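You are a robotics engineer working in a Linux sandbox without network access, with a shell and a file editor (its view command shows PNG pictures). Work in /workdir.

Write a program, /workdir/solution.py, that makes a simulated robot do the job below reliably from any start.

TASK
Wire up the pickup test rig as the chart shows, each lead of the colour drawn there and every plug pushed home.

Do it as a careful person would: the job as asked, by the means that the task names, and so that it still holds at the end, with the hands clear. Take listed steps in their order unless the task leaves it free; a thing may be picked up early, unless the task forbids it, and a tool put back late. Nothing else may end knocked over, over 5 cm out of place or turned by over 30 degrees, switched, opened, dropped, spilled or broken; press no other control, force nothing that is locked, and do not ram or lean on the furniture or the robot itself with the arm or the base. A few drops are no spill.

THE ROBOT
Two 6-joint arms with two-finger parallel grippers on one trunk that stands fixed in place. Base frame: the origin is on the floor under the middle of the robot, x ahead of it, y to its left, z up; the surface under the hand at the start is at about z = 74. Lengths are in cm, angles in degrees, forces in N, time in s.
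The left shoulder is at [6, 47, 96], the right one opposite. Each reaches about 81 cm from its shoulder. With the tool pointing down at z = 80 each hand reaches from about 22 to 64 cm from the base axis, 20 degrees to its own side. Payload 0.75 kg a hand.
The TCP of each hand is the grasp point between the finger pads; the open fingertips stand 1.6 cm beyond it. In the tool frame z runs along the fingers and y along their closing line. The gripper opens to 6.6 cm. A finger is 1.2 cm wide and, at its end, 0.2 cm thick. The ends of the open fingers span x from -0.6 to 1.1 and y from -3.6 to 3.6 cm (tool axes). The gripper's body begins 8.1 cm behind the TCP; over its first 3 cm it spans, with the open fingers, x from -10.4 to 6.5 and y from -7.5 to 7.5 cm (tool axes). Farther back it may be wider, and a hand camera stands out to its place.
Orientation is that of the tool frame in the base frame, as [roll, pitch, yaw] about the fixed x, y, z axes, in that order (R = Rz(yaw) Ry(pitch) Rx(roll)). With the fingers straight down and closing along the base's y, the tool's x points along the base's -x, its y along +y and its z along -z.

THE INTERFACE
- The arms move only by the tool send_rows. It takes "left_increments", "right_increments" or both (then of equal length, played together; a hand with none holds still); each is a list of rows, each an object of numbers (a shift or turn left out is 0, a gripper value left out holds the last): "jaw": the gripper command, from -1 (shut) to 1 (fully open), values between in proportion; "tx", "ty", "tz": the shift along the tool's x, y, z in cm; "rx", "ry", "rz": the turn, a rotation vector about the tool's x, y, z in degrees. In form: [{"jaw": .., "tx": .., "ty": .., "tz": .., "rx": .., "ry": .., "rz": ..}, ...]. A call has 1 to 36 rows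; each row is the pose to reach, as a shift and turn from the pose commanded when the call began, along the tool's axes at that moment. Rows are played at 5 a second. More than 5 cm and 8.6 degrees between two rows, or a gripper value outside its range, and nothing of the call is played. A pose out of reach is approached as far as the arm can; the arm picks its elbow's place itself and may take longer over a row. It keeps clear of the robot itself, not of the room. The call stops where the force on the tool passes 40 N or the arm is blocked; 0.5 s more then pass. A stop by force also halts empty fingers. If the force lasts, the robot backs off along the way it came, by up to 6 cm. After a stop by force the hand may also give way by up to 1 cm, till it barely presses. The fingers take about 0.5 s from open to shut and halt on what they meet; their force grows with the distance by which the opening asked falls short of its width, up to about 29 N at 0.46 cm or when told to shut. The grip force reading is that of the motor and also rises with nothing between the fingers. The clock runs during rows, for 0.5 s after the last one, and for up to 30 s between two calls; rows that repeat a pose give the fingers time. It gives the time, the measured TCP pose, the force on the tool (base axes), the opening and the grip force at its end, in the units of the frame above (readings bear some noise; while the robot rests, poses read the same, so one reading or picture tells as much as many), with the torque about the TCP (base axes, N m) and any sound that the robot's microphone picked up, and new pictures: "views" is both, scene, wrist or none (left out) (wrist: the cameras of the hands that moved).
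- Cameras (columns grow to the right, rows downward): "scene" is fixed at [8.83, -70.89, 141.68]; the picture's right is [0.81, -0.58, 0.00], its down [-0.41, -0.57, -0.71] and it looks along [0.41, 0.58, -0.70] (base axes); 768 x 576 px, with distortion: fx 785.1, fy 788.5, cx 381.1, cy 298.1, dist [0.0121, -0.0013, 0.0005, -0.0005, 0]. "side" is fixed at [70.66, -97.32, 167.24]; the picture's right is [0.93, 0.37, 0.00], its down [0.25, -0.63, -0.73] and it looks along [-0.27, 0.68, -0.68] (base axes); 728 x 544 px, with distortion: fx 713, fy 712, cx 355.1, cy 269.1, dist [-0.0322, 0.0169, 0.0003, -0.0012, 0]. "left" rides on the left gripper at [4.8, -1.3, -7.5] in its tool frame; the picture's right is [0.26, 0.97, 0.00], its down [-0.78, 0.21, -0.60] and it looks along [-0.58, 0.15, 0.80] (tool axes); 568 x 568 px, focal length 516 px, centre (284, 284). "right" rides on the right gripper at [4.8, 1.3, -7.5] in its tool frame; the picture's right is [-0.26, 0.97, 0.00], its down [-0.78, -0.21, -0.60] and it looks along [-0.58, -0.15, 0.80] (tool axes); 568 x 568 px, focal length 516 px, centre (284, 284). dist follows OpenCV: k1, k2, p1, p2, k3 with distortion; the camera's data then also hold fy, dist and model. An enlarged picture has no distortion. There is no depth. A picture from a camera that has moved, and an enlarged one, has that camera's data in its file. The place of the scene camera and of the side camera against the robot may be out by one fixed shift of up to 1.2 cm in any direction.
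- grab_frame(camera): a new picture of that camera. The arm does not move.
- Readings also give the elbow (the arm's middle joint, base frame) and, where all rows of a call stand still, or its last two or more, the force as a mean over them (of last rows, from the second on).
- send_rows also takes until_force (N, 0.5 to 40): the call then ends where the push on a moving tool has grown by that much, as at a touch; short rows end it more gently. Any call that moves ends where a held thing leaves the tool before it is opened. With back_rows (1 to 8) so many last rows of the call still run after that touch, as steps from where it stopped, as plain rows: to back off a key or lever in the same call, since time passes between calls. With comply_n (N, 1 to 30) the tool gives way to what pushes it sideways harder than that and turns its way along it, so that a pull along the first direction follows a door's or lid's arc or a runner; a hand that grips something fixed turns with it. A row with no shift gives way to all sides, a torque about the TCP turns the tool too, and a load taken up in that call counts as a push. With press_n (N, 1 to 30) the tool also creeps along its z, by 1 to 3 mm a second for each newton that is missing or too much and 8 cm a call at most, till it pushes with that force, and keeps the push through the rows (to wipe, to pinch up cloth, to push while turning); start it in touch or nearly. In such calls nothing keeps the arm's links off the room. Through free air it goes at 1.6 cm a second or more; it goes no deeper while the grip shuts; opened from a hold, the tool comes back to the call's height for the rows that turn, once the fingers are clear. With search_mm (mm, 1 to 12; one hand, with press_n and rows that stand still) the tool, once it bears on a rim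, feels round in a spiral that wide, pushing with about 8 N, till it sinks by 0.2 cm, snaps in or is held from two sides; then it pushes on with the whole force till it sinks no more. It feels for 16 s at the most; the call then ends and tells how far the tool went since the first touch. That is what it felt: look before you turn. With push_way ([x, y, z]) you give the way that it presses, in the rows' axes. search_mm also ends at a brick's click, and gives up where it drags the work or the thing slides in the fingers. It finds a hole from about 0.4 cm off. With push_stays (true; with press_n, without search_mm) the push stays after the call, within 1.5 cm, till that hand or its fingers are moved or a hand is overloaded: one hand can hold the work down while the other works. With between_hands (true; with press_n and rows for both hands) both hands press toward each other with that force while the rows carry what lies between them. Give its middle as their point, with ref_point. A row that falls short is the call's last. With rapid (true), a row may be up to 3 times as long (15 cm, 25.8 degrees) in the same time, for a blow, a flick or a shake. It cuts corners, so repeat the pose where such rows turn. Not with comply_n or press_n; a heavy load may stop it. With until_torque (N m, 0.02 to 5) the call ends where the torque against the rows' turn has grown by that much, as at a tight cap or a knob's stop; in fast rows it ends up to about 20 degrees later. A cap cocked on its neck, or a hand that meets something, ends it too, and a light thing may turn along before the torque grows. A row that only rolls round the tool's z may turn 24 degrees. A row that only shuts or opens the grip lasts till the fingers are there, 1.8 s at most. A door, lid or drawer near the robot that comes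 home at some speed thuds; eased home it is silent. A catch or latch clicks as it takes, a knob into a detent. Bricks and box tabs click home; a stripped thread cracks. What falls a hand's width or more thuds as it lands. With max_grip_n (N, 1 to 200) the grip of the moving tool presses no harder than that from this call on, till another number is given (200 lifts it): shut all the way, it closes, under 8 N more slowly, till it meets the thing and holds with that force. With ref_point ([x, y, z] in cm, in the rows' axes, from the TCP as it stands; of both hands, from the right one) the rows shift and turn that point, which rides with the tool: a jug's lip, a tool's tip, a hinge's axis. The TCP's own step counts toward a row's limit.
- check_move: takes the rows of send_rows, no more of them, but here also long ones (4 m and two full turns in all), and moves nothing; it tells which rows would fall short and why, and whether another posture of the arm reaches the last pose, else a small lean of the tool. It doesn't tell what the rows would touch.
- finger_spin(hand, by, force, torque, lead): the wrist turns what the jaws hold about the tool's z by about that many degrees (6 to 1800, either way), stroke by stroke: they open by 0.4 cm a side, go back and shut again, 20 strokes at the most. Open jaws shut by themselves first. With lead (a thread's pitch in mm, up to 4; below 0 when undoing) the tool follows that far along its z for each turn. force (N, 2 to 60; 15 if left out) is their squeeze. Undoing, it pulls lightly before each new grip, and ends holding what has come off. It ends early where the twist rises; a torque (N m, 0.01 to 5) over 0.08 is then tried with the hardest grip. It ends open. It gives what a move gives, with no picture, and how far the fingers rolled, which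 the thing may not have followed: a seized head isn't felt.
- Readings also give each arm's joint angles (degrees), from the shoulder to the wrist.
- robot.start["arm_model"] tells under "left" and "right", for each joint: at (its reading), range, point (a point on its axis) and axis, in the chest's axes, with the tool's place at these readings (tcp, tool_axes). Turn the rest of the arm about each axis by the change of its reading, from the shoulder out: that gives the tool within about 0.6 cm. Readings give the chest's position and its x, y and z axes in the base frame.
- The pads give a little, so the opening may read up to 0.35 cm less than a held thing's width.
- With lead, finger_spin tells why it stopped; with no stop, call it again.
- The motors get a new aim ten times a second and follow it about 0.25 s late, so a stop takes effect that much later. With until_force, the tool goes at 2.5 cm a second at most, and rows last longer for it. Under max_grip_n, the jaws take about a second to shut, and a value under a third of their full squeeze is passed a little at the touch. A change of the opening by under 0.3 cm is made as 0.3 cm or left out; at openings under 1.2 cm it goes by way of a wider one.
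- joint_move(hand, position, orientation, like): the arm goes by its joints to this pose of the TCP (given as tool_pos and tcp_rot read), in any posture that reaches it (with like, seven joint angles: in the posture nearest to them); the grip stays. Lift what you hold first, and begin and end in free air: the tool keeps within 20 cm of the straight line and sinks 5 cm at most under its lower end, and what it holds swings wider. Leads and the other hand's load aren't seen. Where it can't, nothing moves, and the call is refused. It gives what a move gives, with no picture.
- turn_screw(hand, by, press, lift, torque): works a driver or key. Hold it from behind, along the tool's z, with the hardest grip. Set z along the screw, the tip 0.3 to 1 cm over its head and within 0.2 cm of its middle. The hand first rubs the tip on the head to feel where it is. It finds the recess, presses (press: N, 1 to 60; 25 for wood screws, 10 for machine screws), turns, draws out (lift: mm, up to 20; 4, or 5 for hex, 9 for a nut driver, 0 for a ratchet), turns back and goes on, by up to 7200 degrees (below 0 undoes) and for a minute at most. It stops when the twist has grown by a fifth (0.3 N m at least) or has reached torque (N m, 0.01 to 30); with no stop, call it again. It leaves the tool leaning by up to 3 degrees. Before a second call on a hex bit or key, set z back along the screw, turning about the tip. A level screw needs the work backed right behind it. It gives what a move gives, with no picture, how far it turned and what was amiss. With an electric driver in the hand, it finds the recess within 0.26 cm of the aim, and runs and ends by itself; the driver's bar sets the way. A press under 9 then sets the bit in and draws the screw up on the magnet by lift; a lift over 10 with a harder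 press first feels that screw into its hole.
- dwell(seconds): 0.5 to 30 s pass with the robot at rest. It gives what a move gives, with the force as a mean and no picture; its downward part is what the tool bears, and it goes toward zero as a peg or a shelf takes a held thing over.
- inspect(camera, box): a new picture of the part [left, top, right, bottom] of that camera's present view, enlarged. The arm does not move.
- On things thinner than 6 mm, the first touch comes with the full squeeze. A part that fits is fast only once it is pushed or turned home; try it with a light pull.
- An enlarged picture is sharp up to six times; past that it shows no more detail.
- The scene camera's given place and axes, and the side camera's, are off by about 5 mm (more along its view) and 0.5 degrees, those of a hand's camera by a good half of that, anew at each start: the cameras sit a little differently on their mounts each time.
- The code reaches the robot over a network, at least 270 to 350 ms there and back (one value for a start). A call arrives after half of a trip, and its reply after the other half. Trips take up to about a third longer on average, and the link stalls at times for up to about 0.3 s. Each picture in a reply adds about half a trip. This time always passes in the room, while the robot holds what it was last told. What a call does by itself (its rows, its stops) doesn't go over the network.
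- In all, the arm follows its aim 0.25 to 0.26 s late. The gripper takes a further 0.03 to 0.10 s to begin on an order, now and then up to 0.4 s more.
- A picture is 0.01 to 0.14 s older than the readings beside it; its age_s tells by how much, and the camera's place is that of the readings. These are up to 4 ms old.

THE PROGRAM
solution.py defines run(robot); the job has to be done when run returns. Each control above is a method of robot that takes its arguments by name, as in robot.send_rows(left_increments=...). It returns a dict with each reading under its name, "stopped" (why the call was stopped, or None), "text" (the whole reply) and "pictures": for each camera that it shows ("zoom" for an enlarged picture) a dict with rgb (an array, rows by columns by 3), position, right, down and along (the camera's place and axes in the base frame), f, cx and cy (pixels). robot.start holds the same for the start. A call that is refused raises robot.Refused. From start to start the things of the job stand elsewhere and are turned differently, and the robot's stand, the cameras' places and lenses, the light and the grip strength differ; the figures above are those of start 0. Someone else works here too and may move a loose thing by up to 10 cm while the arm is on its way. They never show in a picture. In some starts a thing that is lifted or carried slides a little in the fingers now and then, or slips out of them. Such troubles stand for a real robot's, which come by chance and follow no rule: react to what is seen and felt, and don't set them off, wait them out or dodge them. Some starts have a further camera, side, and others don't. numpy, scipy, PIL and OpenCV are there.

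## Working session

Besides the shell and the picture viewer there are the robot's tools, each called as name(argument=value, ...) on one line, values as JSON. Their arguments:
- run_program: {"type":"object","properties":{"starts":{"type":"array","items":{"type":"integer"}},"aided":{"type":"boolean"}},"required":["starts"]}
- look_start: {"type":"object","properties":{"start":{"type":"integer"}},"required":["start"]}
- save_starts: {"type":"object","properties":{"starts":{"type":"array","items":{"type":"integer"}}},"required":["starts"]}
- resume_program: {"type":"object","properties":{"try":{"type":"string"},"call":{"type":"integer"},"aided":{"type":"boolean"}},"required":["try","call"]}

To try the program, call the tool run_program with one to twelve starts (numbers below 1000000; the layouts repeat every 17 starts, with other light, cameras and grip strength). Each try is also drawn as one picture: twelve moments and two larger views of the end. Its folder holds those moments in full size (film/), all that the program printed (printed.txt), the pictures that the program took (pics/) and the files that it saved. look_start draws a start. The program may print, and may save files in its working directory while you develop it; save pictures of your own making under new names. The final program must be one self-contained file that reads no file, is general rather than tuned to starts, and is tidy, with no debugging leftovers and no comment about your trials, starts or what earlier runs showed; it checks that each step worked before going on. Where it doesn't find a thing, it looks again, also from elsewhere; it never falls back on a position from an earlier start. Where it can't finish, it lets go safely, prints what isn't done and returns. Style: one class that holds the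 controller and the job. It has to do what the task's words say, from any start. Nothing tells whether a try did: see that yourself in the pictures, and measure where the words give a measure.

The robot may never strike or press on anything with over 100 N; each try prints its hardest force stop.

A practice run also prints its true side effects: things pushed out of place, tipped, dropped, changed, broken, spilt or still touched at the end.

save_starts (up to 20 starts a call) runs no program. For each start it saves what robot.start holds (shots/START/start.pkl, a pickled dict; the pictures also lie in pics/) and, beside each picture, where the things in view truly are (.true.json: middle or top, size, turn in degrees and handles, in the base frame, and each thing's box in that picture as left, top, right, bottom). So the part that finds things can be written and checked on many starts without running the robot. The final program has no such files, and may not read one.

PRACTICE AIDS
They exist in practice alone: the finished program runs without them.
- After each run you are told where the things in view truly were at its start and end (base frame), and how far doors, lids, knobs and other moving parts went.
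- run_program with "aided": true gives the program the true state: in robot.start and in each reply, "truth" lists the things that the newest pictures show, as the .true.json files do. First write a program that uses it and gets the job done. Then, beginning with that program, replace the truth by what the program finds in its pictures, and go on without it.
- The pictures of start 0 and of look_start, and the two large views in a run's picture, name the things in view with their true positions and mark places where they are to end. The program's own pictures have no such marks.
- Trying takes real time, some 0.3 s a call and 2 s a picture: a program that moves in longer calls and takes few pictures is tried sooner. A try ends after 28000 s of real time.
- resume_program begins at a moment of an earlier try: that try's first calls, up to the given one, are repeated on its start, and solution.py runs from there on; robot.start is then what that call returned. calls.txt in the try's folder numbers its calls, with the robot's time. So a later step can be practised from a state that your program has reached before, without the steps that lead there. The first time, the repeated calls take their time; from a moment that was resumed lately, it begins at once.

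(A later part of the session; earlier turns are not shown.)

```bash
cd /workdir/dev; cat core.py
```

```text
from lib0 import *
from ik import *
from vis import *
TABLE=74.0; G=np.array([.05,0,1.0])
SIDE={'left':1,'right':-1}
BAND=np.array([.1,.68,.42,.2,.22,.25]); SAG=np.array([0,-.14,-.11,-.8,-.3,0])
STIFF=np.array([1.8,5.3,4.6,1.0,1.0,.5])
def links(h,q):
    a=np.radians(q)*SG[h]; A0=Rz(a[0]); A=A0@Ry(a[1]); B=A@Ry(a[2]); B2=B@Rz(a[3]); C=B2@Ry(a[4])@Rz(a[5])
    p1=SH[h]; p2=p1+A@[5.955,0,30]; p3=p2+B[:,2]*L2
    return np.array([A0[:,2],A[:,1],A[:,1],B[:,2],B2[:,1],C[:,2]])*SG[h][:,None],np.array([p1,p1,p2,p2,p3,p3]),pose(C,p3+C[:,2]*L3)
def jac(h,q,point=(0,0,0)):
    ax,pt,T=links(h,q); p=T[:3,:3]@point+T[:3,3]
    return np.r_[np.radians(np.cross(ax,p-pt)).T,ax.T]
def grav(h,q):
    ax,pt,T=links(h,q); p1,p2,p3=pt[1],pt[2],pt[4]
    ms=[(0.8,p1+.7*(p2-p1),1),(0.35,p2+.35*(p3-p2),2),(0.42,p2+.83*(p3-p2),3),(0.75,p3+.47*(T[:3,3]-p3)+T[:3,:3]@[-.7,0,0],5)]
    return np.array([sum(np.cross(c-pt[j],[0,0,-9.81*m])@ax[j] for m,c,k in ms if k>=j) for j in range(6)])/100
def twist(A,B):
    return np.r_[B[:3,3]-A[:3,3],Rot.from_matrix(B[:3,:3]@A[:3,:3].T).as_rotvec(degrees=True)]
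def small(x): return pose(rotv(np.radians(x[:3])),x[3:6])
def row(D,jaw=None):
    r=dict(zip(('tx','ty','tz','rx','ry','rz'),map(float,np.r_[D[:3,3],Rot.from_matrix(D[:3,:3]).as_rotvec(degrees=True)])))
    if jaw is not None: r['jaw']=float(jaw)
    return r
def jaw_for(w): return float(np.clip(2*w/6.6-1,-1,1))
class Core(Rec):
    def __init__(s,robot):
        Rec.__init__(s,robot)
        s.cal={h:np.zeros(18) for h in SH}; s.obs={h:[] for h in SH}
        s.cmd={h:s.q(h)+SAG*grav(h,s.q(h)) for h in SH}; s.bias={h:np.zeros(6) for h in SH}; s.way={h:np.zeros(6) for h in SH}
        s.wood={}; s.memo={}; s.filled=[]
        s.mount={h:inv(s.T(h))@View(robot.start['pictures'][h]).T for h in SH} if len(robot.start.get('pictures',{}))>2 else None
    STATE=('cal','obs','cmd','bias','way','mount','rig','wood','memo','filled')
    def dump(s,name): pickle.dump({k:getattr(s,k) for k in s.STATE},open(name,'wb')); say('dump',name,'after call',len(s.log)-1)
    def restore(s,f): s.__dict__.update(pickle.load(open(f,'rb')))
    def q(s,h):
        q=q6(s.last,h); J=jac(h,q); W=np.r_[[100]*3,[30]*3]
        return q+np.linalg.lstsq(np.r_[J*W[:,None],30*np.eye(6)],np.r_[twist(fk(h,q),s.T(h))*W,np.zeros(6)],rcond=None)[0]
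    def base(s,h,x=None):
        x=s.cal[h] if x is None else x
        C=pose(np.eye(3),[45,0,TOP]); return C@small(x[12:18])@inv(C)
    def tool(s,h,q=None,x=None):
        x=s.cal[h] if x is None else x
        return s.base(h,x)@fk(h,(s.q(h) if q is None else q)+x[:6])
    def camera(s,h,q,Tc,x=None):
        x=s.cal[h] if x is None else x
        return s.tool(h,q,x)@inv(fk(h,q))@Tc@small(x[6:12])
    def solve(s,h,T,near=None,reach=59.8):
        qs,d=ik(h,inv(s.base(h))@T); near=s.q(h) if near is None else near
        qs=[q-s.cal[h][:6] for q in qs]; qs=[q for q in qs if (q>LO+4).all() and (q<HI-4).all()]
        return min(qs,key=lambda q:np.abs(q-near)@[0,0,0,1,1,.5]) if qs and 15<d<reach else None
    def place(s,h,q,p,point=(0,0,0)):
        q=q.copy()
        for _ in range(8):
            T=s.tool(h,q); J=jac(h,q,point)[:3,:3]; e=p-T[:3,:3]@point-T[:3,3]
            if np.linalg.norm(e)<.002: break
            q[:3]+=np.clip(np.linalg.solve(J.T@J+1e-4*np.eye(3),J.T@e),-12,12); q[2]=max(q[2],24)
        return q
    def play(s,cs,jaw=None,hold=1,**k):
        cs={h:list(c)+[c[-1]]*hold for h,c in cs.items()}
        for i in range(0,len(next(iter(cs.values()))),36):
            o=s.call('send_rows',**{h+'_increments':[row(inv(fk(h,s.cmd[h]))@fk(h,c),jaw) for c in cs[h][i:i+36]] for h in cs},**k)
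            o['cut']=bool(o['stopped']) or 'out of reach' in o['text']
            for h in cs: s.cmd[h]=s.q(h) if o['cut'] else cs[h][i:i+36][-1].copy()
            odd=[l for l in o['text'].split('\n') if not l.startswith(('left','right','time','chest','stops so'))]
            if odd: say('   TEXT',odd)
            if o['cut']: break
        return o
    def pace(s,cs,cm=3.5,deg=7.5):
        """resample the hands' paths, which run in step, into rows"""
        u=np.linspace(0,1,61); at=lambda c,x,xs:np.array([np.interp(x,xs,c[:,j]) for j in range(6)]).T
        cs={h:at(np.array([s.cmd[h],*c]),u,np.linspace(0,1,len(c)+1)) for h,c in cs.items()}; step=np.full(60,1e-6)
        for h,c in cs.items():
            Ts=[fk(h,q) for q in c]; d=np.array([twist(a,b) for a,b in zip(Ts,Ts[1:])])
            step=np.max([step,np.linalg.norm(d[:,:3],axis=1)/cm,np.linalg.norm(d[:,3:],axis=1)/deg,np.abs(np.diff(c,axis=0)).max(1)/12],0)
        cost=np.r_[0,np.cumsum(step)]; n=int(np.ceil(cost[-1])); x=np.linspace(0,cost[-1],n+1)[1:]
        if n>2: x=np.r_[x[0]/2,x[:-1],(x[-2]+x[-1]*2)/3,x[-1]]
        return {h:at(c,x,cost) for h,c in cs.items()}
    def travel(s,paths,jaw=None,cm=3.5,hold=1,**k):
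        cs={}; ways={}; still={}
        for h,qs in paths.items():
            q=s.q(h); way=s.way[h].copy(); prev=q.copy(); cs[h]=[]
            for t in qs:
                d=t-prev; m=np.abs(d)>[.02,.03,.03,.25,.15,.25]; way[m]=np.sign(d[m]); prev[m]=t[m]
                cs[h].append(t+SAG*grav(h,t)+way*BAND+s.bias[h])
            still[h]=prev==q; ways[h]=way
            for c in cs[h]: c[still[h]]=s.cmd[h][still[h]]
        o=s.play(s.pace(cs,cm),jaw,hold,**k)
        for h,qs in paths.items():
            if o['cut']: continue
            q=s.q(h); s.way[h]=ways[h]
            if np.abs(q-qs[-1]).max()>6: say('   POSTURE',h,q,qs[-1])
            else: s.bias[h]=np.where(still[h],s.bias[h],np.clip(s.cmd[h]-q-SAG*grav(h,q)-ways[h]*BAND,-1,1))
        return o
    def at(s,h,point=G): return (s.tool(h)@[*point,1])[:3]
    def posture(s,h,p,az,tilt,point=G,**k):
        R=lean(az,tilt); return s.solve(h,pose(R,p-R@point),**k)
    def move(s,h,p,az,tilt,via=(),**k):
        q=s.posture(h,p,az,tilt)
        if q is None: raise RuntimeError(f'out of reach {h} {p} {az} {tilt}')
        return s.travel({h:s.route(h,q,via,G)},**k)
    def grip(s,h,width,n=2,**k):
        s.play({h:[s.cmd[h]]},jaw_for(width),n,**k); return s.last[h+'_gripper_width']
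    def route(s,h,q1,via=(),point=(0,0,0),turn=(0,1)):
        """wrist joints go evenly; the point follows the polyline"""
        q0=s.q(h); at=lambda q:(s.tool(h,q)@[*point,1])[:3]
        P=np.array([at(q0),*via,at(q1)]); L=np.r_[0,np.cumsum(np.linalg.norm(np.diff(P,axis=0),axis=1)+1e-6)]
        n=int(max(L[-1]/1.5,np.abs(q1-q0)[3:].max()/4/(turn[1]-turn[0]),1)); out=[]; q=q0
        for f in np.arange(1,n+1)/n:
            g=np.clip((f-turn[0])/(turn[1]-turn[0]),0,1)
            q=s.place(h,np.r_[q[:3],q0[3:]+(q1-q0)[3:]*g],np.array([np.interp(f*L[-1],L,P[:,i]) for i in range(3)]),point); out.append(q)
        out[-1]=q1; return out
    def line(s,h,q1):
        q0=s.q(h); n=int(np.abs(q1-q0).max()/4)+1
        return [q0+(q1-q0)*k/n for k in range(1,n+1)]
    def settle(s,h,p,point=(0,0,0),wrist=None,tol=.06,n=5):
        es=[]
        for k in range(n+1):
            q=s.q(h); e=p-(s.tool(h,q)@[*point,1])[:3]
            es.append(round(float(np.linalg.norm(e)),2))
            if es[-1]<tol or k==n: break
            if wrist is not None: q[3:]=np.where(np.abs(wrist-q[3:])>.6,wrist,q[3:])
            s.travel({h:[s.place(h,q,p,point)]})
    def look(s,h,o=None,box=None):
        if box is not None: p=s.call('inspect',camera=h,box=[int(b) for b in box])['pictures']['zoom']
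        else: p=(o or s.call('grab_frame',camera=h))['pictures'][h]
        v=View(p); v.q=s.q(h); v.raw=v.T; v.h=h; v.w=s.last[h+'_gripper_width']; v.T=s.camera(h,v.q,v.raw)
        M=s.memo.setdefault('mounts'+h,[]); M.append((inv(fk(h,v.q))@v.raw)[:3,3]); s.mount[h][:3,3]=np.median(M,0); v.tool=v.T@inv(s.mount[h]@small(s.cal[h][6:12]))
        s.nview=getattr(s,'nview',0)+1; os.makedirs('views',exist_ok=True)
        pickle.dump(dict(v.__dict__,rgb=None,call=len(s.log)-1),open(f'views/{s.nview:03d}.pkl','wb')); cv2.imwrite(f'views/{s.nview:03d}.png',v.rgb[:,:,::-1])
        v.n=s.nview
        return v
    def learn(s,h,v,max_deg):
        X=sockets(s.rig); sp=ring_spots(v,s.rig,(19,22)); M=match_sockets(v,X,sp,max_deg,1.0)
        if len(M)<4: say('few',len(M)); return False
        I,J=np.array(M).T; s.obs[h].append((v.q,v.raw,X[I],(sp[J,:2]-v.c)/v.f))
        def f(x):
            r=[]
            for q,raw,X,n in s.obs[h]:
                T=s.camera(h,q,raw,x); d=(X-T[:3,3])@T[:3,:3]; r.append((d[:,:2]/d[:,2:]-n).ravel()*516/.5)
            r=np.concatenate(r); r=np.sign(r)*np.sqrt(2*np.log1p(r*r/8)*4)
            return np.r_[r,x/np.r_[.5,.25,.25,3,3,3,[.25]*3,[.3]*3,.3,.3,.7,1.5,1.5,1]]
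        e0=f(s.cal[h])[-18-2*len(I):-18]; r=least_squares(f,s.cal[h],method='lm'); s.cal[h]=r.x
        say('learn',h,len(M),'before',round(np.sqrt((e0**2).mean())/2,2),'rms',round(r.fun[:-18].std()/2,2)); return True
    def aimed(s,h,aim,dist,turn,tilt):
        r=aim-SH[h]; Rm=lean(np.degrees(np.arctan2(r[1],r[0]))+turn,tilt); C=s.mount[h]
        return pose(Rm,aim-dist*(Rm@C[:3,2])-Rm@C[:3,3])
    def calibrate(s,h):
        sg=SIDE[h]
        for turn,tilt in [(0,0),(-50,-12),(-100,-28),(0,18),(50,-12),(100,-28)]:
            for back in (0,3,6,9,12):
                aim=np.array([*s.rig,TOP]); aim[:2]+=unit(SH[h][:2]-s.rig)*(back+2)
                T=s.aimed(h,aim,27,turn*sg,tilt); q=s.solve(h,T,near=np.array([0,0,0,0,60,0]),reach=58.5)
                if q is not None: break
            else: say('skip',turn,tilt); continue
            o=s.travel({h:s.line(h,q)},hold=2,views='wrist')
            s.learn(h,s.look(h,o),9 if len(s.obs[h])<3 else 4)
    def park(s,h):
        q=s.solve(h,pose(lean(0,0),[36,62*SIDE[h],105]),near=np.array([0,0,0,0,60,0])); s.travel({h:s.line(h,q)},cm=4.5)
    def sync(s,h):
        q=s.cmd[h]; T=fk(h,q)
        s.call('joint_move',hand=h,position=list(T[:3,3]),orientation=list(Rot.from_matrix(T[:3,:3]).as_euler('xyz',degrees=True)),like=[q[0],q[1],0,*q[2:]])
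    def setup(s):
        for h in SH: s.park(h); s.sync(h)
        v=View(s.call('grab_frame',camera='scene')['pictures']['scene']); c,_=rig_rough(v)
        sp=ring_spots(v,c,(16,19)); M=match_sockets(v,sockets(c),sp,3); I,J=np.array(M).T
        s.rig=c+(v.hit(sp[J,:2],TOP)-sockets(c)[I]).mean(0)[:2]; say('rig',s.rig,len(M))
    def shot(s,p,half=14,cam='side'):
        if not hasattr(s,'fixed'): s.fixed={}
        if cam not in s.fixed:
            try: s.fixed[cam]=View(s.call('grab_frame',camera=cam)['pictures'][cam])
            except s.r.Refused: s.fixed[cam]=None
        if s.fixed[cam] is None: return s.shot(p,half,'scene')
        v=s.fixed[cam]; uv=v.project(p); r=half*v.f[0]/np.linalg.norm(p-v.T[:3,3]); H,W=v.rgb.shape[:2]; r=min(r,H/2-1)
        uv=np.clip(uv,r,[W-r,H-r]); im=s.call('inspect',camera=cam,box=[int(x) for x in (*(uv-r),*(uv+r))])['pictures']['zoom']['rgb']
        s.nshot=getattr(s,'nshot',0)+1; os.makedirs('shots',exist_ok=True); cv2.imwrite(f'shots/{s.nshot:03d}.png',cv2.resize(im[:,:,::-1],(560,560),interpolation=cv2.INTER_AREA))
```

```bash
cd /workdir/dev; cat job.py e18.py
```

```text
from core import *
UP=np.array([0,0,1.]); OTHER={'left':'right','right':'left'}; TILT=50
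AXIS=np.array([np.sin(np.radians(TILT)),0,np.cos(np.radians(TILT))]); G_TABLE=np.array([.05,0,1.15]); G_CORD=np.array([0,0,.2])
NEUTRAL=np.array([0,0,0,0,60,0])
WIRING=[('yellow','pM','sM','left'),('blue','sN','pN','left'),('green','sB','pB','right'),('black','tO','aI','left'),('black','tI','vO','right'),('black','sO','vI','right'),('red','bat','aP','left')]
def heading(az): return np.array([np.cos(np.radians(az)),np.sin(np.radians(az)),0])
def azimuth(d): return np.degrees(np.arctan2(d[1],d[0]))
def grasp_frame(A,y,axis=AXIS):
    """tool orientation that has the plug's axis A along `axis` and closes along y"""
    y=unit(y-A*(y@A)); axis=unit(axis*[1,0,1]); return np.c_[A,y,np.cross(A,y)]@np.c_[axis,[0,1,0],np.cross(axis,[0,1,0])].T
def pin_length(colour): return 1.0 if colour=='red' else 1.4
def tilt_of(A): return np.degrees(np.arctan2(A[0],A[2]))
class Fail(Exception): pass
class Job(Core):
    def socket(s,name): return np.array([*(s.rig+SOCK[name]),TOP])
    def survey(s,h,dxs=(-13,0,13)):
        vs=[]
        for dx in dxs:
            aim=np.array([s.rig[0]+dx,s.rig[1]+SIDE[h]*27,TABLE])
            for tilt in (-25,-15,-5,5,15):
                q=s.solve(h,s.aimed(h,aim,34,0,tilt),near=NEUTRAL,reach=58.5)
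                if q is not None: break
            vs.append(s.look(h,s.travel({h:s.line(h,q)},jaw=1,hold=2,views='wrist')))
        if h not in s.wood: s.wood[h]=wood_colour(np.array([v.rgb for v in vs]))
        return vs
    def joints(s,h,R,p,point=G,**k): return s.solve(h,pose(R,p-R@point),**k)
    def path(s,h,R,p,point=G,via=(),near=None,turn=(0,1)):
        q=s.joints(h,R,p,point,near=near)
        if q is None: raise Fail(f'out of reach {h} {p}')
        return s.route(h,q,via,point,turn)
    def goto(s,h,R,p,point=G,via=(),near=None,turn=(0,1),**k): return s.travel({h:s.path(h,R,p,point,via,near,turn)},**k)
    def nudge(s,h,d,**k): return s.travel({h:s.route(h,s.place(h,s.q(h),s.at(h)+d,G),[],G)},**k)
    def holding(s,h):
        if not .8<s.last[h+'_gripper_width']<1.5: raise Fail(f'no plug in the {h} hand: '+str(s.last[h+'_gripper_width']))
    def pick_frame(s,h,C,A):
        for roll in (0,8,-8,15,-15,22,-22):
            R=grasp_frame(A,rotv(A*np.radians(roll))@np.cross(A,UP))
            if all(s.joints(h,R,C+UP*z,G_TABLE,reach=59.3) is not None for z in (0,6)): return R,abs(roll)
        return None,99
    def pick(s,h,colour,C,A):
        for k,lift in enumerate((6,2.5)):
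            R,roll=s.pick_frame(h,C,A)
            if R is None: raise Fail('plug out of reach')
            s.goto(h,R,C+UP*lift,G_TABLE,[] if k else [C+UP*16],None if k else NEUTRAL,(0,1 if k else .7),jaw=jaw_for(3.0),hold=2); v=s.look(h)
            P=find_plugs([v],colour,s.wood[h],grid(C,(2,2,0),.2),FLAT,flat_moves); say('  pick view',v.n,roll,[(p[0]-C,round(p[1]@A,2),round(p[2],2)) for p in P[:2]])
            if not P: raise Fail('plug gone')
            C,A,_=P[0]
        aim=C-A*.15
        s.settle(h,aim+UP*1,G_TABLE,None,.1,2); s.settle(h,aim-UP*.2,G_TABLE,None,.15,1)
        T=inv(s.tool(h)); s.held=((T@[*C,1])[:3]*[1,0,1],unit(T[:3,:3]@A*[1,0,1])); s.grip(h,0); s.show(h,'closed'); say('  held',s.held[0],tilt_of(s.held[1]))
        s.holding(h); s.nudge(h,UP*8,cm=2.5); s.holding(h)
    def hanging(s,h,colour,guess,azs,half,back):
        vs=[]
        for az in azs:
            vs.append(s.look(h,s.goto(h,lean(az,TILT),guess-back*heading(az),jaw=1,hold=3,views='wrist')))
        P=find_plugs(vs,colour,s.wood[h],grid(guess,half,.3),[-UP],free_moves,.3)
        say('  hanging',[v.n for v in vs],[(p[0]-guess,p[1],round(p[2],2)) for p in P[:2]])
        if not P: raise Fail('no hanging plug')
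        return P[0][:2]
    def hand_cord(s,N,colour):
        F=OTHER[N]; sg=SIDE[N]; H=np.array([s.rig[0]-7,5*sg,0]); p=s.at(N); p[2]=0; aF=70*sg; RF=lean(aF,70)
        s.goto(N,lean(-70*sg,TILT),H+UP*121,via=[p+UP*100,[min(p[0],s.rig[0]+6),p[1],117]]); s.holding(N); s.look(N)
        B,A=s.hanging(F,colour,H+heading(-70*sg)*4+UP*99,(55*sg,75*sg),(6,6,6),12); p=B-A*4+UP*3.4
        s.goto(F,RF,p-heading(aF)*4,G_CORD,jaw=1)
        s.goto(F,RF,p,G_CORD,cm=2); s.grip(F,0); s.dangle=B-s.at(F,G_CORD)
        o=s.goto(F,RF,p-heading(aF)*7+UP*8,G_CORD,via=[p-heading(aF)*6],views='wrist',hold=2); v=s.look(F,o); sc=cord_in_fingers(v,colour,s.wood[F]); say('  cord',v.n,sc,s.last[F+'_gripper_width'])
    def approach(s,h,name):
        S=s.socket(name); best=(-99,None)
        for az in azimuth(S-SH[h])+np.arange(-60,61,5):
            qs=[s.posture(h,S+UP*z,az,TILT,near=NEUTRAL,reach=59.6) for z in (1.3,8)]
            if any(q is None for q in qs): continue
            room=2
            for other in s.filled:
                d=s.socket(other)-S; back,across=-d@heading(az),abs(d@heading(az+90))
                if -2<back<16: room=min(room,across-min(2.2+.25*back,4.4))
            score=10*room+min(min(abs(q[4]) for q in qs),30)/3-abs(az+55*SIDE[h])/20
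            if score>best[0]: best=(score,az,room,qs[0])
        say('  approach',name,best); return best[1]
    def upright(s,az): return grasp_frame(-UP,heading(az+90),s.held[1])
    def give(s,h,q,tip):
        """joint offsets, for each newton, that make the tip push straight down"""
        return jac(h,q,tip)[:3].T@-UP*np.degrees(1)/100/STIFF
    def stroke(s,h,p,tip,wrist,force=2):
        """up, and down again onto p, so that the three big joints all slide"""
        q=s.place(h,np.r_[s.q(h)[:3],wrist[0]],p,tip); q1=s.place(h,q,p+UP*1.2,tip); q3=s.place(h,q,p-UP*.6,tip); way=np.sign(q-q1); way[0]=1; way[3:]=0
        off=np.r_[(SAG*grav(h,q)+s.bias[h]+way*BAND)[:3],wrist[1]-wrist[0]]
        q2=q1-way*[.9,2.4,2.2,0,0,0]; mix=lambda a,b,fs:[a+(b-a)*f+off for f in fs]; q4=q3+s.give(h,q,tip)*force
        rise=[(s.cmd[h]+q1+off)/2+(q1-q)*.7,q1+off+(q1-q)*.7]
        s.play({h:rise+mix(q1,q2,(1,1))+mix(q2,q1,(.35,.7,1))+mix(q1,q,(.33,.66,1))+mix(q,q3,(.5,1))+mix(q3,q4,(.5,1))},hold=1); s.way[h][:3]=way[:3]
        return s.at(h,tip)
    def enter(s,h,name,colour,az):
        S=s.socket(name); pin=pin_length(colour)
        for again in range(2):
            C,A=s.held; tip=C+A*(1.3+pin); R=s.upright(az)
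            vs=[s.look(h,s.goto(h,R,S+UP*z,tip,cm=2.5,hold=2,views='wrist')) for z in (4.4,2.7,1.2)][::-1]; v=vs[0]; s.holding(h)
            C,A,sc=held_plug(vs,colour,s.wood[h],C,A); say('  in hand',v.n,C,'was',s.held[0],'tilt',tilt_of(A),tilt_of(s.held[1]),np.degrees(A[1]),sc); tip=C+A*(1.3+pin)
            if abs(tilt_of(A)-tilt_of(s.held[1]))<5: break
            s.held=C,A
        seen=inv(v.T)@v.tool@[*tip,1]
        uv,sc=hole_pixel(v,S); o,d=v.T[:3,3],unit(v.ray(uv)); S1=o+d*((S-o)@d); say('  hole',S1-S,sc,'lean',s.tool(h)[:3,:3]@A)
        wrist=s.q(h)[3:],s.cmd[h][3:].copy(); along=unit(d*[1,1,0]); across=np.cross(UP,along)
        aim=S1+across*.9*SIDE[h]; P=s.stroke(h,aim,tip,wrist); v=s.look(h); shift=(aim-P)*[.7,.7,0]; Pv=(v.T@seen)[:3]
        uv,sc=hole_pixel(v,S1); H=P+v.hit(uv,Pv[2])-Pv; s.loc=loc=lambda e:np.array([e@along,e@across,e[2]]); say('  ref',v.n,'stroke err',loc(aim-P),'hole',loc(H-S1),sc)
        cells=grid((0,0,0),(.8,.5,0),.04); odds=(1+(cells[:,0]/.2)**2+(cells[:,1]/.1)**2)**-2.5; cells=H+cells[:,:1]*along+cells[:,1:2]*across
        near=np.exp(-.5*(np.linalg.norm(cells[:,None]-cells,axis=2)/.12)**2)
        for k in range(14):
            aim=cells[(near@odds).argmax()]; P=s.stroke(h,aim+shift,tip,wrist); say('  try',loc(aim-H)[:2],'got',loc(P-H))
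            if P[2]<H[2]-.17: break
            if k%3==2: s.look(h)
            odds*=1-.85*np.exp(-(np.linalg.norm((cells-P)[:,:2],axis=1)/.11)**4); shift=shift+(aim-P)*[1,1,0]*max(.3,1/(k+2))
        else: raise Fail('no entry')
        return np.r_[P[:2],H[2]],tip
    def bear(s,h,q,tip,force):
        """hold posture q and push down with this force"""
        now=s.q(h); way=np.where(np.abs(q-now)>.15,np.sign(q-now),0)
        c=q+SAG*grav(h,q)+s.bias[h]+way*BAND+s.give(h,q,tip)*force; s.way[h]=way
        return s.play({h:[s.cmd[h]+(c-s.cmd[h])*f for f in (.33,.66,1)]},hold=1)
    def push_home(s,h,H,tip,colour):
        R0=s.tool(h)[:3,:3]; pin=pin_length(colour)
        for rock,f in ((0,7),(0,13),(0,17),(4,14),(-4,14),(-8,14),(0,14),(8,14),(0,17),(0,21)):
            depth=H[2]-s.at(h,tip)[2]; R=R0@rotv([0,np.radians(rock),0]); q=s.joints(h,R,H-UP*min(depth+.4,pin),tip,reach=59.98)
            if q is None: continue
            o=s.bear(h,q,tip,f); say('   push',rock,f,s.loc(s.at(h,tip)-H),s.last[h+'_contact_force'])
            if 'snap' in o['text']: break
        s.bear(h,s.q(h),tip,0); s.look(h)
        if 'snap' not in o['text']: raise Fail('no snap')
    def insert(s,h,name,colour,az):
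        H,tip=s.enter(h,name,colour,az); s.push_home(h,H,tip,colour); s.filled.append(name)
        s.grip(h,2.2); s.nudge(h,UP*4-heading(az)*4,cm=2)
    def first_end(s,N,colour,name):
        F=OTHER[N]; sg=SIDE[N]; S=s.socket(name); RF=lean(70*sg,70); away=heading(-105*sg)
        vs=s.survey(N); P=find_plugs(vs,colour,s.wood[N],grid([s.rig[0],s.rig[1]+31*sg,74.6],(24,12,0),.3),FLAT,flat_moves,.45); say(' ',[(p[0][:2],round(azimuth(p[1])),round(p[2],2)) for p in P])
        if not P: raise Fail('no plug')
        C,A,_=min(P,key=lambda p:s.pick_frame(N,*p[:2])[1]-20*p[2]); s.pick(N,colour,C,A)
        s.hand_cord(N,colour); az=s.approach(N,name)
        s.travel({N:s.path(N,s.upright(az),S+UP*7,G,[S+UP*24]),F:s.path(F,RF,S+away*9+UP*19,G_CORD,[S+away*9+UP*29])})
        s.insert(N,name,colour,az)
        s.goto(N,lean(az,TILT),S+UP*13-heading(az)*10)
    def second_end(s,N,colour,first,name):
        F=OTHER[N]; sg=SIDE[N]; S=s.socket(first); aF=70*sg; RF=lean(aF,70); aN=-70*sg
        p=S+np.array([-7,0,20]); s.goto(F,RF,p,G_CORD)
        B,A=s.hanging(N,colour,p+s.dangle,(-40*sg,-80*sg),(4,4,3),8); s.shot(S+UP*10,18)
        R=grasp_frame(A,heading(aN+90)); aim=B-A*.1
        s.goto(N,R,aim-heading(aN)*3.5,jaw=jaw_for(3.6))
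        s.goto(N,R,aim,cm=1.5); s.settle(N,aim,G,None,.15,2)
        T=inv(s.tool(N)); s.held=((T@[*B,1])[:3]*[1,0,1],unit(T[:3,:3]@A*[1,0,1])); s.grip(N,0); s.show(N,'took'); s.look(N); s.holding(N)
        s.grip(F,3); p=s.at(F,G_CORD); s.goto(F,RF,p-heading(aF)*16+UP*8,G_CORD,via=[p-heading(aF)*6])
        az=s.approach(N,name); S=s.socket(name)
        s.goto(N,s.upright(az),S+UP*7,via=[S+UP*12]); s.insert(N,name,colour,az)
        s.goto(N,lean(az,TILT),S+UP*28-heading(az)*12,via=[S+UP*12-heading(az)*10])
    def clear(s):
        for h in SH:
            s.grip(h,4); p=s.at(h)
            if p[2]<105: s.nudge(h,UP*(106-p[2])-unit((p-SH[h])*[1,1,0])*8)
        for h in SH: s.park(h)
    def work(s):
        for colour,a,b,N in WIRING:
            if a in s.filled: continue
            say('==',colour,a,b,N,'t',s.last['time']); s.dump(f'before_{a}.pkl')
            try: s.first_end(N,colour,a); s.second_end(N,colour,a,b)
            except Fail as e: say('FAIL',e); s.look(N); s.look(OTHER[N]); s.shot(s.socket(a)+UP*8,25); s.clear()
            s.shot(np.array([*s.rig,84]),22); s.save()
        s.clear(); say('filled',s.filled,s.last['time'])
def run(robot):
    s=Job(robot); s.setup()
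    for h in SH: s.calibrate(h); s.survey(h,(0,)); s.park(h)
    s.work()
```

```bash
cd /workdir; cut -c1-230 runs/026_start7/say.txt | grep -v '^learn'
```

```text
rig [51.36 9.87] 14
skip 50 -12
skip 100 -28
== yellow pM sM left t 66.6
dump before_pM.pkl after call 19
  [([58.98, 33.15], -76, 0.62), ([55.14, 31.93], -73, 0.61)]
  pick view 16 0 [([-0.06, 0.03, 0. ], 1.0, 0.56)]
  pick view 17 0 [([-0.03, -0.03, 0. ], 1.0, 0.56), ([-0.19, 0.98, 0. ], -0.99, 0.3)]
30 closed t 92.7 [58.81, 33.18, 75.62] [-179.0, -40.0, -77.1] F [-6.3, 0.0, 2.1] w 1.1 24.6 q [1.6, 50.4, 0.0, 80.4, 53.2, 50.6, 69.0] None
  held [0.31 0. 1.1 ] 50.55
  hanging [19, 20] [([2.66, 2.84, 1.84], [-0.14, -0., -0.99], 0.67)]
  cord 21 0.88 0.15
  approach pM (29.32, -63.56, 2, [26.24, 54.2, 66.66, 64.3, 29.27, -87.07])
  in hand 24 [0.35 -0.02 1.14] was [0.31 0. 1.1 ] tilt 49.43 50.55 0.38 0.67
  hole [-0.02 0.06 -0.09] 0.89 lean [0.02 -0.01 -1. ]
  ref 25 stroke err [-0.16 -0.09 0.15] hole [-0.06 -0.01 -0.15] 1.07
  try [0. 0.] got [0.01 0.01 -0.34]
   push 0 7 [0.01 0.02 -0.77] [0.7, -0.2, 7.2]
   TEXT ['heard: snap']
   push 0 13 [-0.02 -0. -1.4 ] [5.2, -2.6, 11.8]
   POSTURE left [37.85 15.3 113.86 64.82 -0.43 -66.38] [37.92 15.35 113.64 56.55 -0.34 -58.43]
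  hanging [27, 28] [([0.87, 0.14, -0.06], [-0.05, 0.09, -0.99], 0.75)]
63 took t 172.5 [54.94, 9.49, 92.04] [179.4, 45.8, 110.3] F [0.0, -0.5, 2.2] w 1.22 25.0 q [28.9, 35.2, 0.0, 76.6, 46.0, 39.8, -69.5] None
  approach sM (28.99, -75.19, 2, [30.42, 43.41, 89.44, 81.04, 31.09, -112.08])
  in hand 32 [0.11 -0.02 1.06] was [0.04 0. 1. ] tilt 49.99 50.08 -0.25 0.73
  hole [-0.04 0.04 -0.09] 1.18 lean [-0.01 -0. -1. ]
  ref 33 stroke err [-0.31 -0.25 0.15] hole [0.19 -0.01 -0.15] 0.94
  try [0. 0.] got [0.03 0.03 -0.12]
  try [-0.04 -0. ] got [0.08 0.04 -0.29]
   push 0 7 [0. -0.02 -0.73] [-3.4, 4.3, 10.9]
   push 0 13 [0.06 0.01 -0.81] [-10.3, 8.0, 19.9]
   push 0 17 [0.11 0.02 -0.85] [-11.0, 9.8, 24.2]
   push 4 14 [-0. 0.03 -0.89] [-13.3, 12.7, 24.4]
   TEXT ['heard: snap']
   push -4 14 [0.12 -0.01 -1.52] [1.6, -1.1, 14.9]
== blue sN pN left t 216.8
dump before_sN.pkl after call 85
  [([70.12, 35.98], -84, 0.58), ([66.15, 35.58], -84, 0.55)]
  pick view 38 8 []
FAIL plug gone
== green sB pB right t 251.9
dump before_sB.pkl after call 99
  [([64.48, -13.1 ], 104, 0.6), ([68.37, -12.16], 106, 0.59)]
FAIL plug out of reach
== black tO aI left t 279.0
dump before_tO.pkl after call 112
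  [([37.9, 37.23], -64, 0.71), ([41.5, 38.95], -64, 0.7)]
  pick view 49 0 [([-0.14, -0.02, 0. ], 1.0, 0.61), ([-0.52, 1.02, 0. ], -0.99, 0.36)]
  pick view 50 0 [([-0.03, 0., 0. ], 1.0, 0.64), ([-0.41, 1.03, 0. ], -0.99, 0.35)]
123 closed t 304.8 [36.99, 37.65, 75.22] [178.9, -37.6, -64.3] F [-3.2, -0.4, 3.4] w 1.1 24.7 q [-4.0, 26.7, 0.0, 139.1, 90.7, 35.1, 25.0] None
  held [0.29 -0. 1.14] 51.16
  hanging [52, 53] [([3.86, 1.47, -1.09], [0.03, -0.13, -0.99], 0.72), ([5., 2.64, -1.41], [-0.09, -0.25, -0.97], 0.43)]
  cord 54 0.90 0.22
  approach tO (28.74, -80.14, 2, [32.69, 31.3, 116.1, -79.07, -36.61, 41.62])
  in hand 57 [0.33 -0.02 1.18] was [0.29 -0. 1.14] tilt 50.13 51.16 -0.51 0.69
  hole [-0.16 -0.27 0.36] 0.15 lean [-0. -0.02 -1. ]
  ref 58 stroke err [-0.01 -0.1 0.48] hole [-0.22 0.25 -0.48] 0.84
  try [0. 0.] got [-0.03 -0.01 -0.46]
   push 0 7 [-0. -0. -0.83] [-3.4, 2.7, 12.2]
   push 0 13 [0.03 0.01 -0.93] [-7.5, 6.4, 22.0]
   push 0 17 [0.05 -0. -1.02] [-6.5, 6.8, 25.6]
   TEXT ['heard: snap']
   push 4 14 [-0.2 -0.03 -1.43] [-5.1, 1.7, 14.1]
  hanging [60, 61] [([0.05, 0.06, -0.31], [-0.04, -0.13, -0.99], 0.79)]
155 took t 384.8 [33.52, 11.97, 91.18] [-174.1, 55.6, 116.1] F [-1.7, 3.1, 0.3] w 1.1 25.0 q [41.2, 7.3, 0.0, 131.6, 112.5, 26.4, -128.6] None
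  approach aI (29.15, -64.54, 2, [29.27, 25.45, 129.96, -53.75, -34.24, 24.19])
  in hand 65 [0.36 0. 1.14] was [0.21 -0. 1.01] tilt 50.46 50.03 0.0 0.73
  hole [-0.1 0.01 -0.09] 1.29 lean [-0. 0.01 -1. ]
  ref 66 stroke err [-0.41 -0.1 0.19] hole [0.37 0.01 -0.19] 1.19
  try [0. 0.] got [0.04 0.01 -0.44]
   push 0 7 [0.06 0.02 -0.74] [-5.9, 5.2, 18.3]
   push 0 13 [0.13 0.03 -0.79] [-5.8, 3.4, 22.0]
   push 0 17 [0.1 0.02 -0.89] [-8.0, 2.7, 25.1]
   push 4 14 [-0.04 0.05 -1.04] [-3.9, 2.6, 11.6]
   TEXT ['heard: snap']
   push -4 14 [0.08 -0.03 -1.68] [4.2, -6.6, 13.3]
== black tI vO right t 425.1
dump before_tI.pkl after call 176
  [([36.49, -14.36], 126, 0.64), ([39.79, -12.11], 126, 0.56), ([57.96, -14.18], 127, 0.53), ([54.7, -16.52], 126, 0.52)]
  pick view 71 0 [([-0.31, 0.11, 0. ], 1.0, 0.67), ([0.41, -0.73, 0. ], -0.99, 0.41)]
  pick view 72 0 [([0.02, 0.02, 0. ], 1.0, 0.66), ([0.75, -0.81, 0. ], -0.99, 0.36)]
187 closed t 453.0 [37.22, -16.32, 75.81] [-172.6, -41.8, 121.4] F [-0.9, -1.5, 10.8] w 1.1 24.7 q [27.3, 45.0, 0.0, 93.5, 46.3, 64.2, 53.5] None
  held [-0.05 -0. 1.63] 49.18
  hanging [74, 75] [([2.7, 0.39, -0.22], [-0.06, 0.07, -1. ], 0.77)]
  cord 76 0.90 0.22
  approach tI (28.63, 27.60, 2, [64.9, 50.23, 76.81, -72.78, 32.95, 98.6 ])
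  in hand 79 [0.11 -0.13 1.76] was [-0.05 -0. 1.63] tilt 50.72 49.18 0.25 0.74
  hole [0.17 -0.03 0.26] 1.09 lean [-0.02 -0.01 -1. ]
  ref 80 stroke err [-0.07 -0.22 0.11] hole [0.31 0.02 -0.11] 0.93
  try [0. 0.] got [-0.05 -0.03 -0.36]
   push 0 7 [-0. -0.04 -0.79] [-0.5, -2.6, 10.4]
   push 0 13 [0.03 -0.06 -0.94] [-2.5, -5.1, 16.7]
   TEXT ['heard: snap']
   push 0 17 [-0.01 -0.08 -1.35] [0.9, -0.2, 18.5]
  hanging [82, 83] [([0.18, -0.16, 0.33], [-0.02, 0.2, -0.98], 0.75), ([1.17, 0.51, 0.14], [0., 0.21, -0.98], 0.55)]
218 took t 528.4 [34.88, 5.2, 90.56] [170.3, 57.7, -120.8] F [-3.9, -3.8, 1.4] w 1.1 25.1 q [57.3, 28.2, 0.0, 99.9, -64.3, -12.6, 62.6] None
  approach vO (28.62, 79.40, 2, [43.85, 42.19, 93.92, 88.69, 29.52, -111.15])
  in hand 87 [0.04 -0.07 0.92] was [0.14 -0. 1.01] tilt 48.11 50.08 -0.25 0.66
  hole [-0.19 0.17 0.19] 2.06 lean [0.02 0.03 -1. ]
  ref 88 stroke err [-0.32 0.23 -0.08] hole [-0.09 -0.03 0.08] 1.53
  try [0. 0.] got [-0.08 0.03 -0.27]
   push 0 7 [-0.01 -0.03 -0.71] [-0.7, 0.5, 6.7]
   push 0 13 [-0.03 -0.01 -0.95] [-2.7, -3.5, 16.7]
   TEXT ['heard: snap']
   push 0 17 [-0.05 -0.02 -1.38] [-3.9, -5.2, 22.6]
== black sO vI right t 565.1
dump before_sO.pkl after call 237
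  [([58., -14.17], 127, 0.57), ([54.72, -16.54], 126, 0.55)]
  pick view 93 15 [([-0.06, 0.49, 0. ], 1.0, 0.6), ([0.94, -0.71, 0. ], -0.99, 0.35)]
  pick view 94 15 [([0.59, -0.72, 0. ], -0.99, 0.37)]
248 closed t 594.0 [55.38, -18.97, 75.67] [166.7, -41.6, 133.6] F [-9.1, -3.7, 10.8] w 1.16 25.3 q [15.8, 66.1, 0.0, 48.5, 44.1, 77.7, 52.5] None
  held [-0.67 -0. 1.61] -128.65
  hanging [96, 97] [([2.65, 0.52, 0.19], [-0.08, 0.07, -0.99], 0.77), ([3.66, -0.51, 0.11], [-0.21, 0.22, -0.95], 0.45)]
  cord 98 0.90 0.27
  approach sO (29.20, 69.69, 2, [35.08, 48.78, 79.77, 73.89, 29.82, -94. ])
FAIL out of reach right [51.36 -2.13 85.2 ]
   TEXT ['heard: thud, thud']
== red bat aP left t 634.0
dump before_bat.pkl after call 265
  [([47.23, 35.76], -109, 0.62), ([51.03, 34.27], -109, 0.62)]
  pick view 104 0 [([-0.1, 0.02, 0. ], 1.0, 0.6), ([0.32, 1.06, 0. ], -0.98, 0.35)]
  pick view 105 0 [([0., 0.02, 0. ], 1.0, 0.6)]
275 closed t 657.2 [47.4, 35.52, 75.44] [-178.7, -40.5, -109.0] F [-2.8, -0.2, 2.3] w 1.09 25.0 q [-1.1, 44.8, 0.0, 93.8, 43.3, 64.2, 42.8] None
  held [0.2 -0. 1.08] 49.24
  hanging [107, 108] [([2.3, -0.12, 0.42], [-0.03, -0.03, -1. ], 0.68)]
  cord 109 0.86 0.32
  approach bat (29.57, -63.50, 2, [16.75, 33.6, 110.86, 97.35, 32., -133.3 ])
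  in hand 112 [0.16 -0.07 1.04] was [0.2 -0. 1.08] tilt 49.83 49.24 0.12 0.56
  hole [-0.08 0.01 -0.08] 1.33 lean [0.01 0.01 -1. ]
  ref 113 stroke err [-0.26 0.01 0.09] hole [0.06 -0.07 -0.09] 1.04
  try [0. 0.] got [-0.03 0.08 -0.26]
   push 0 7 [0.06 0.01 -0.37] [-4.3, 0.7, 13.3]
   push 0 13 [0.13 0.02 -0.45] [-6.6, 2.9, 22.4]
   push 0 17 [0.18 0.02 -0.5 ] [-5.9, 2.9, 26.5]
   push 4 14 [0.14 -0.01 -0.5 ] [-6.5, 2.8, 16.7]
   push -4 14 [0.27 -0.03 -0.56] [1.8, -1.2, 19.7]
   push -8 14 [0.28 -0.04 -0.62] [2.0, -2.7, 19.6]
   push 0 14 [0.15 -0.01 -0.65] [-3.9, 0.1, 11.5]
   push 8 14 [0.07 -0.02 -0.6 ] [-0.6, -0.6, 9.2]
   push 0 17 [0.2 0.01 -0.64] [-1.0, -0.6, 22.4]
   push 0 21 [0.23 0.02 -0.65] [-3.4, 0.0, 26.0]
FAIL no snap
filled ['pM', 'sM', 'tO', 'aI', 'tI', 'vO'] 754.4
```

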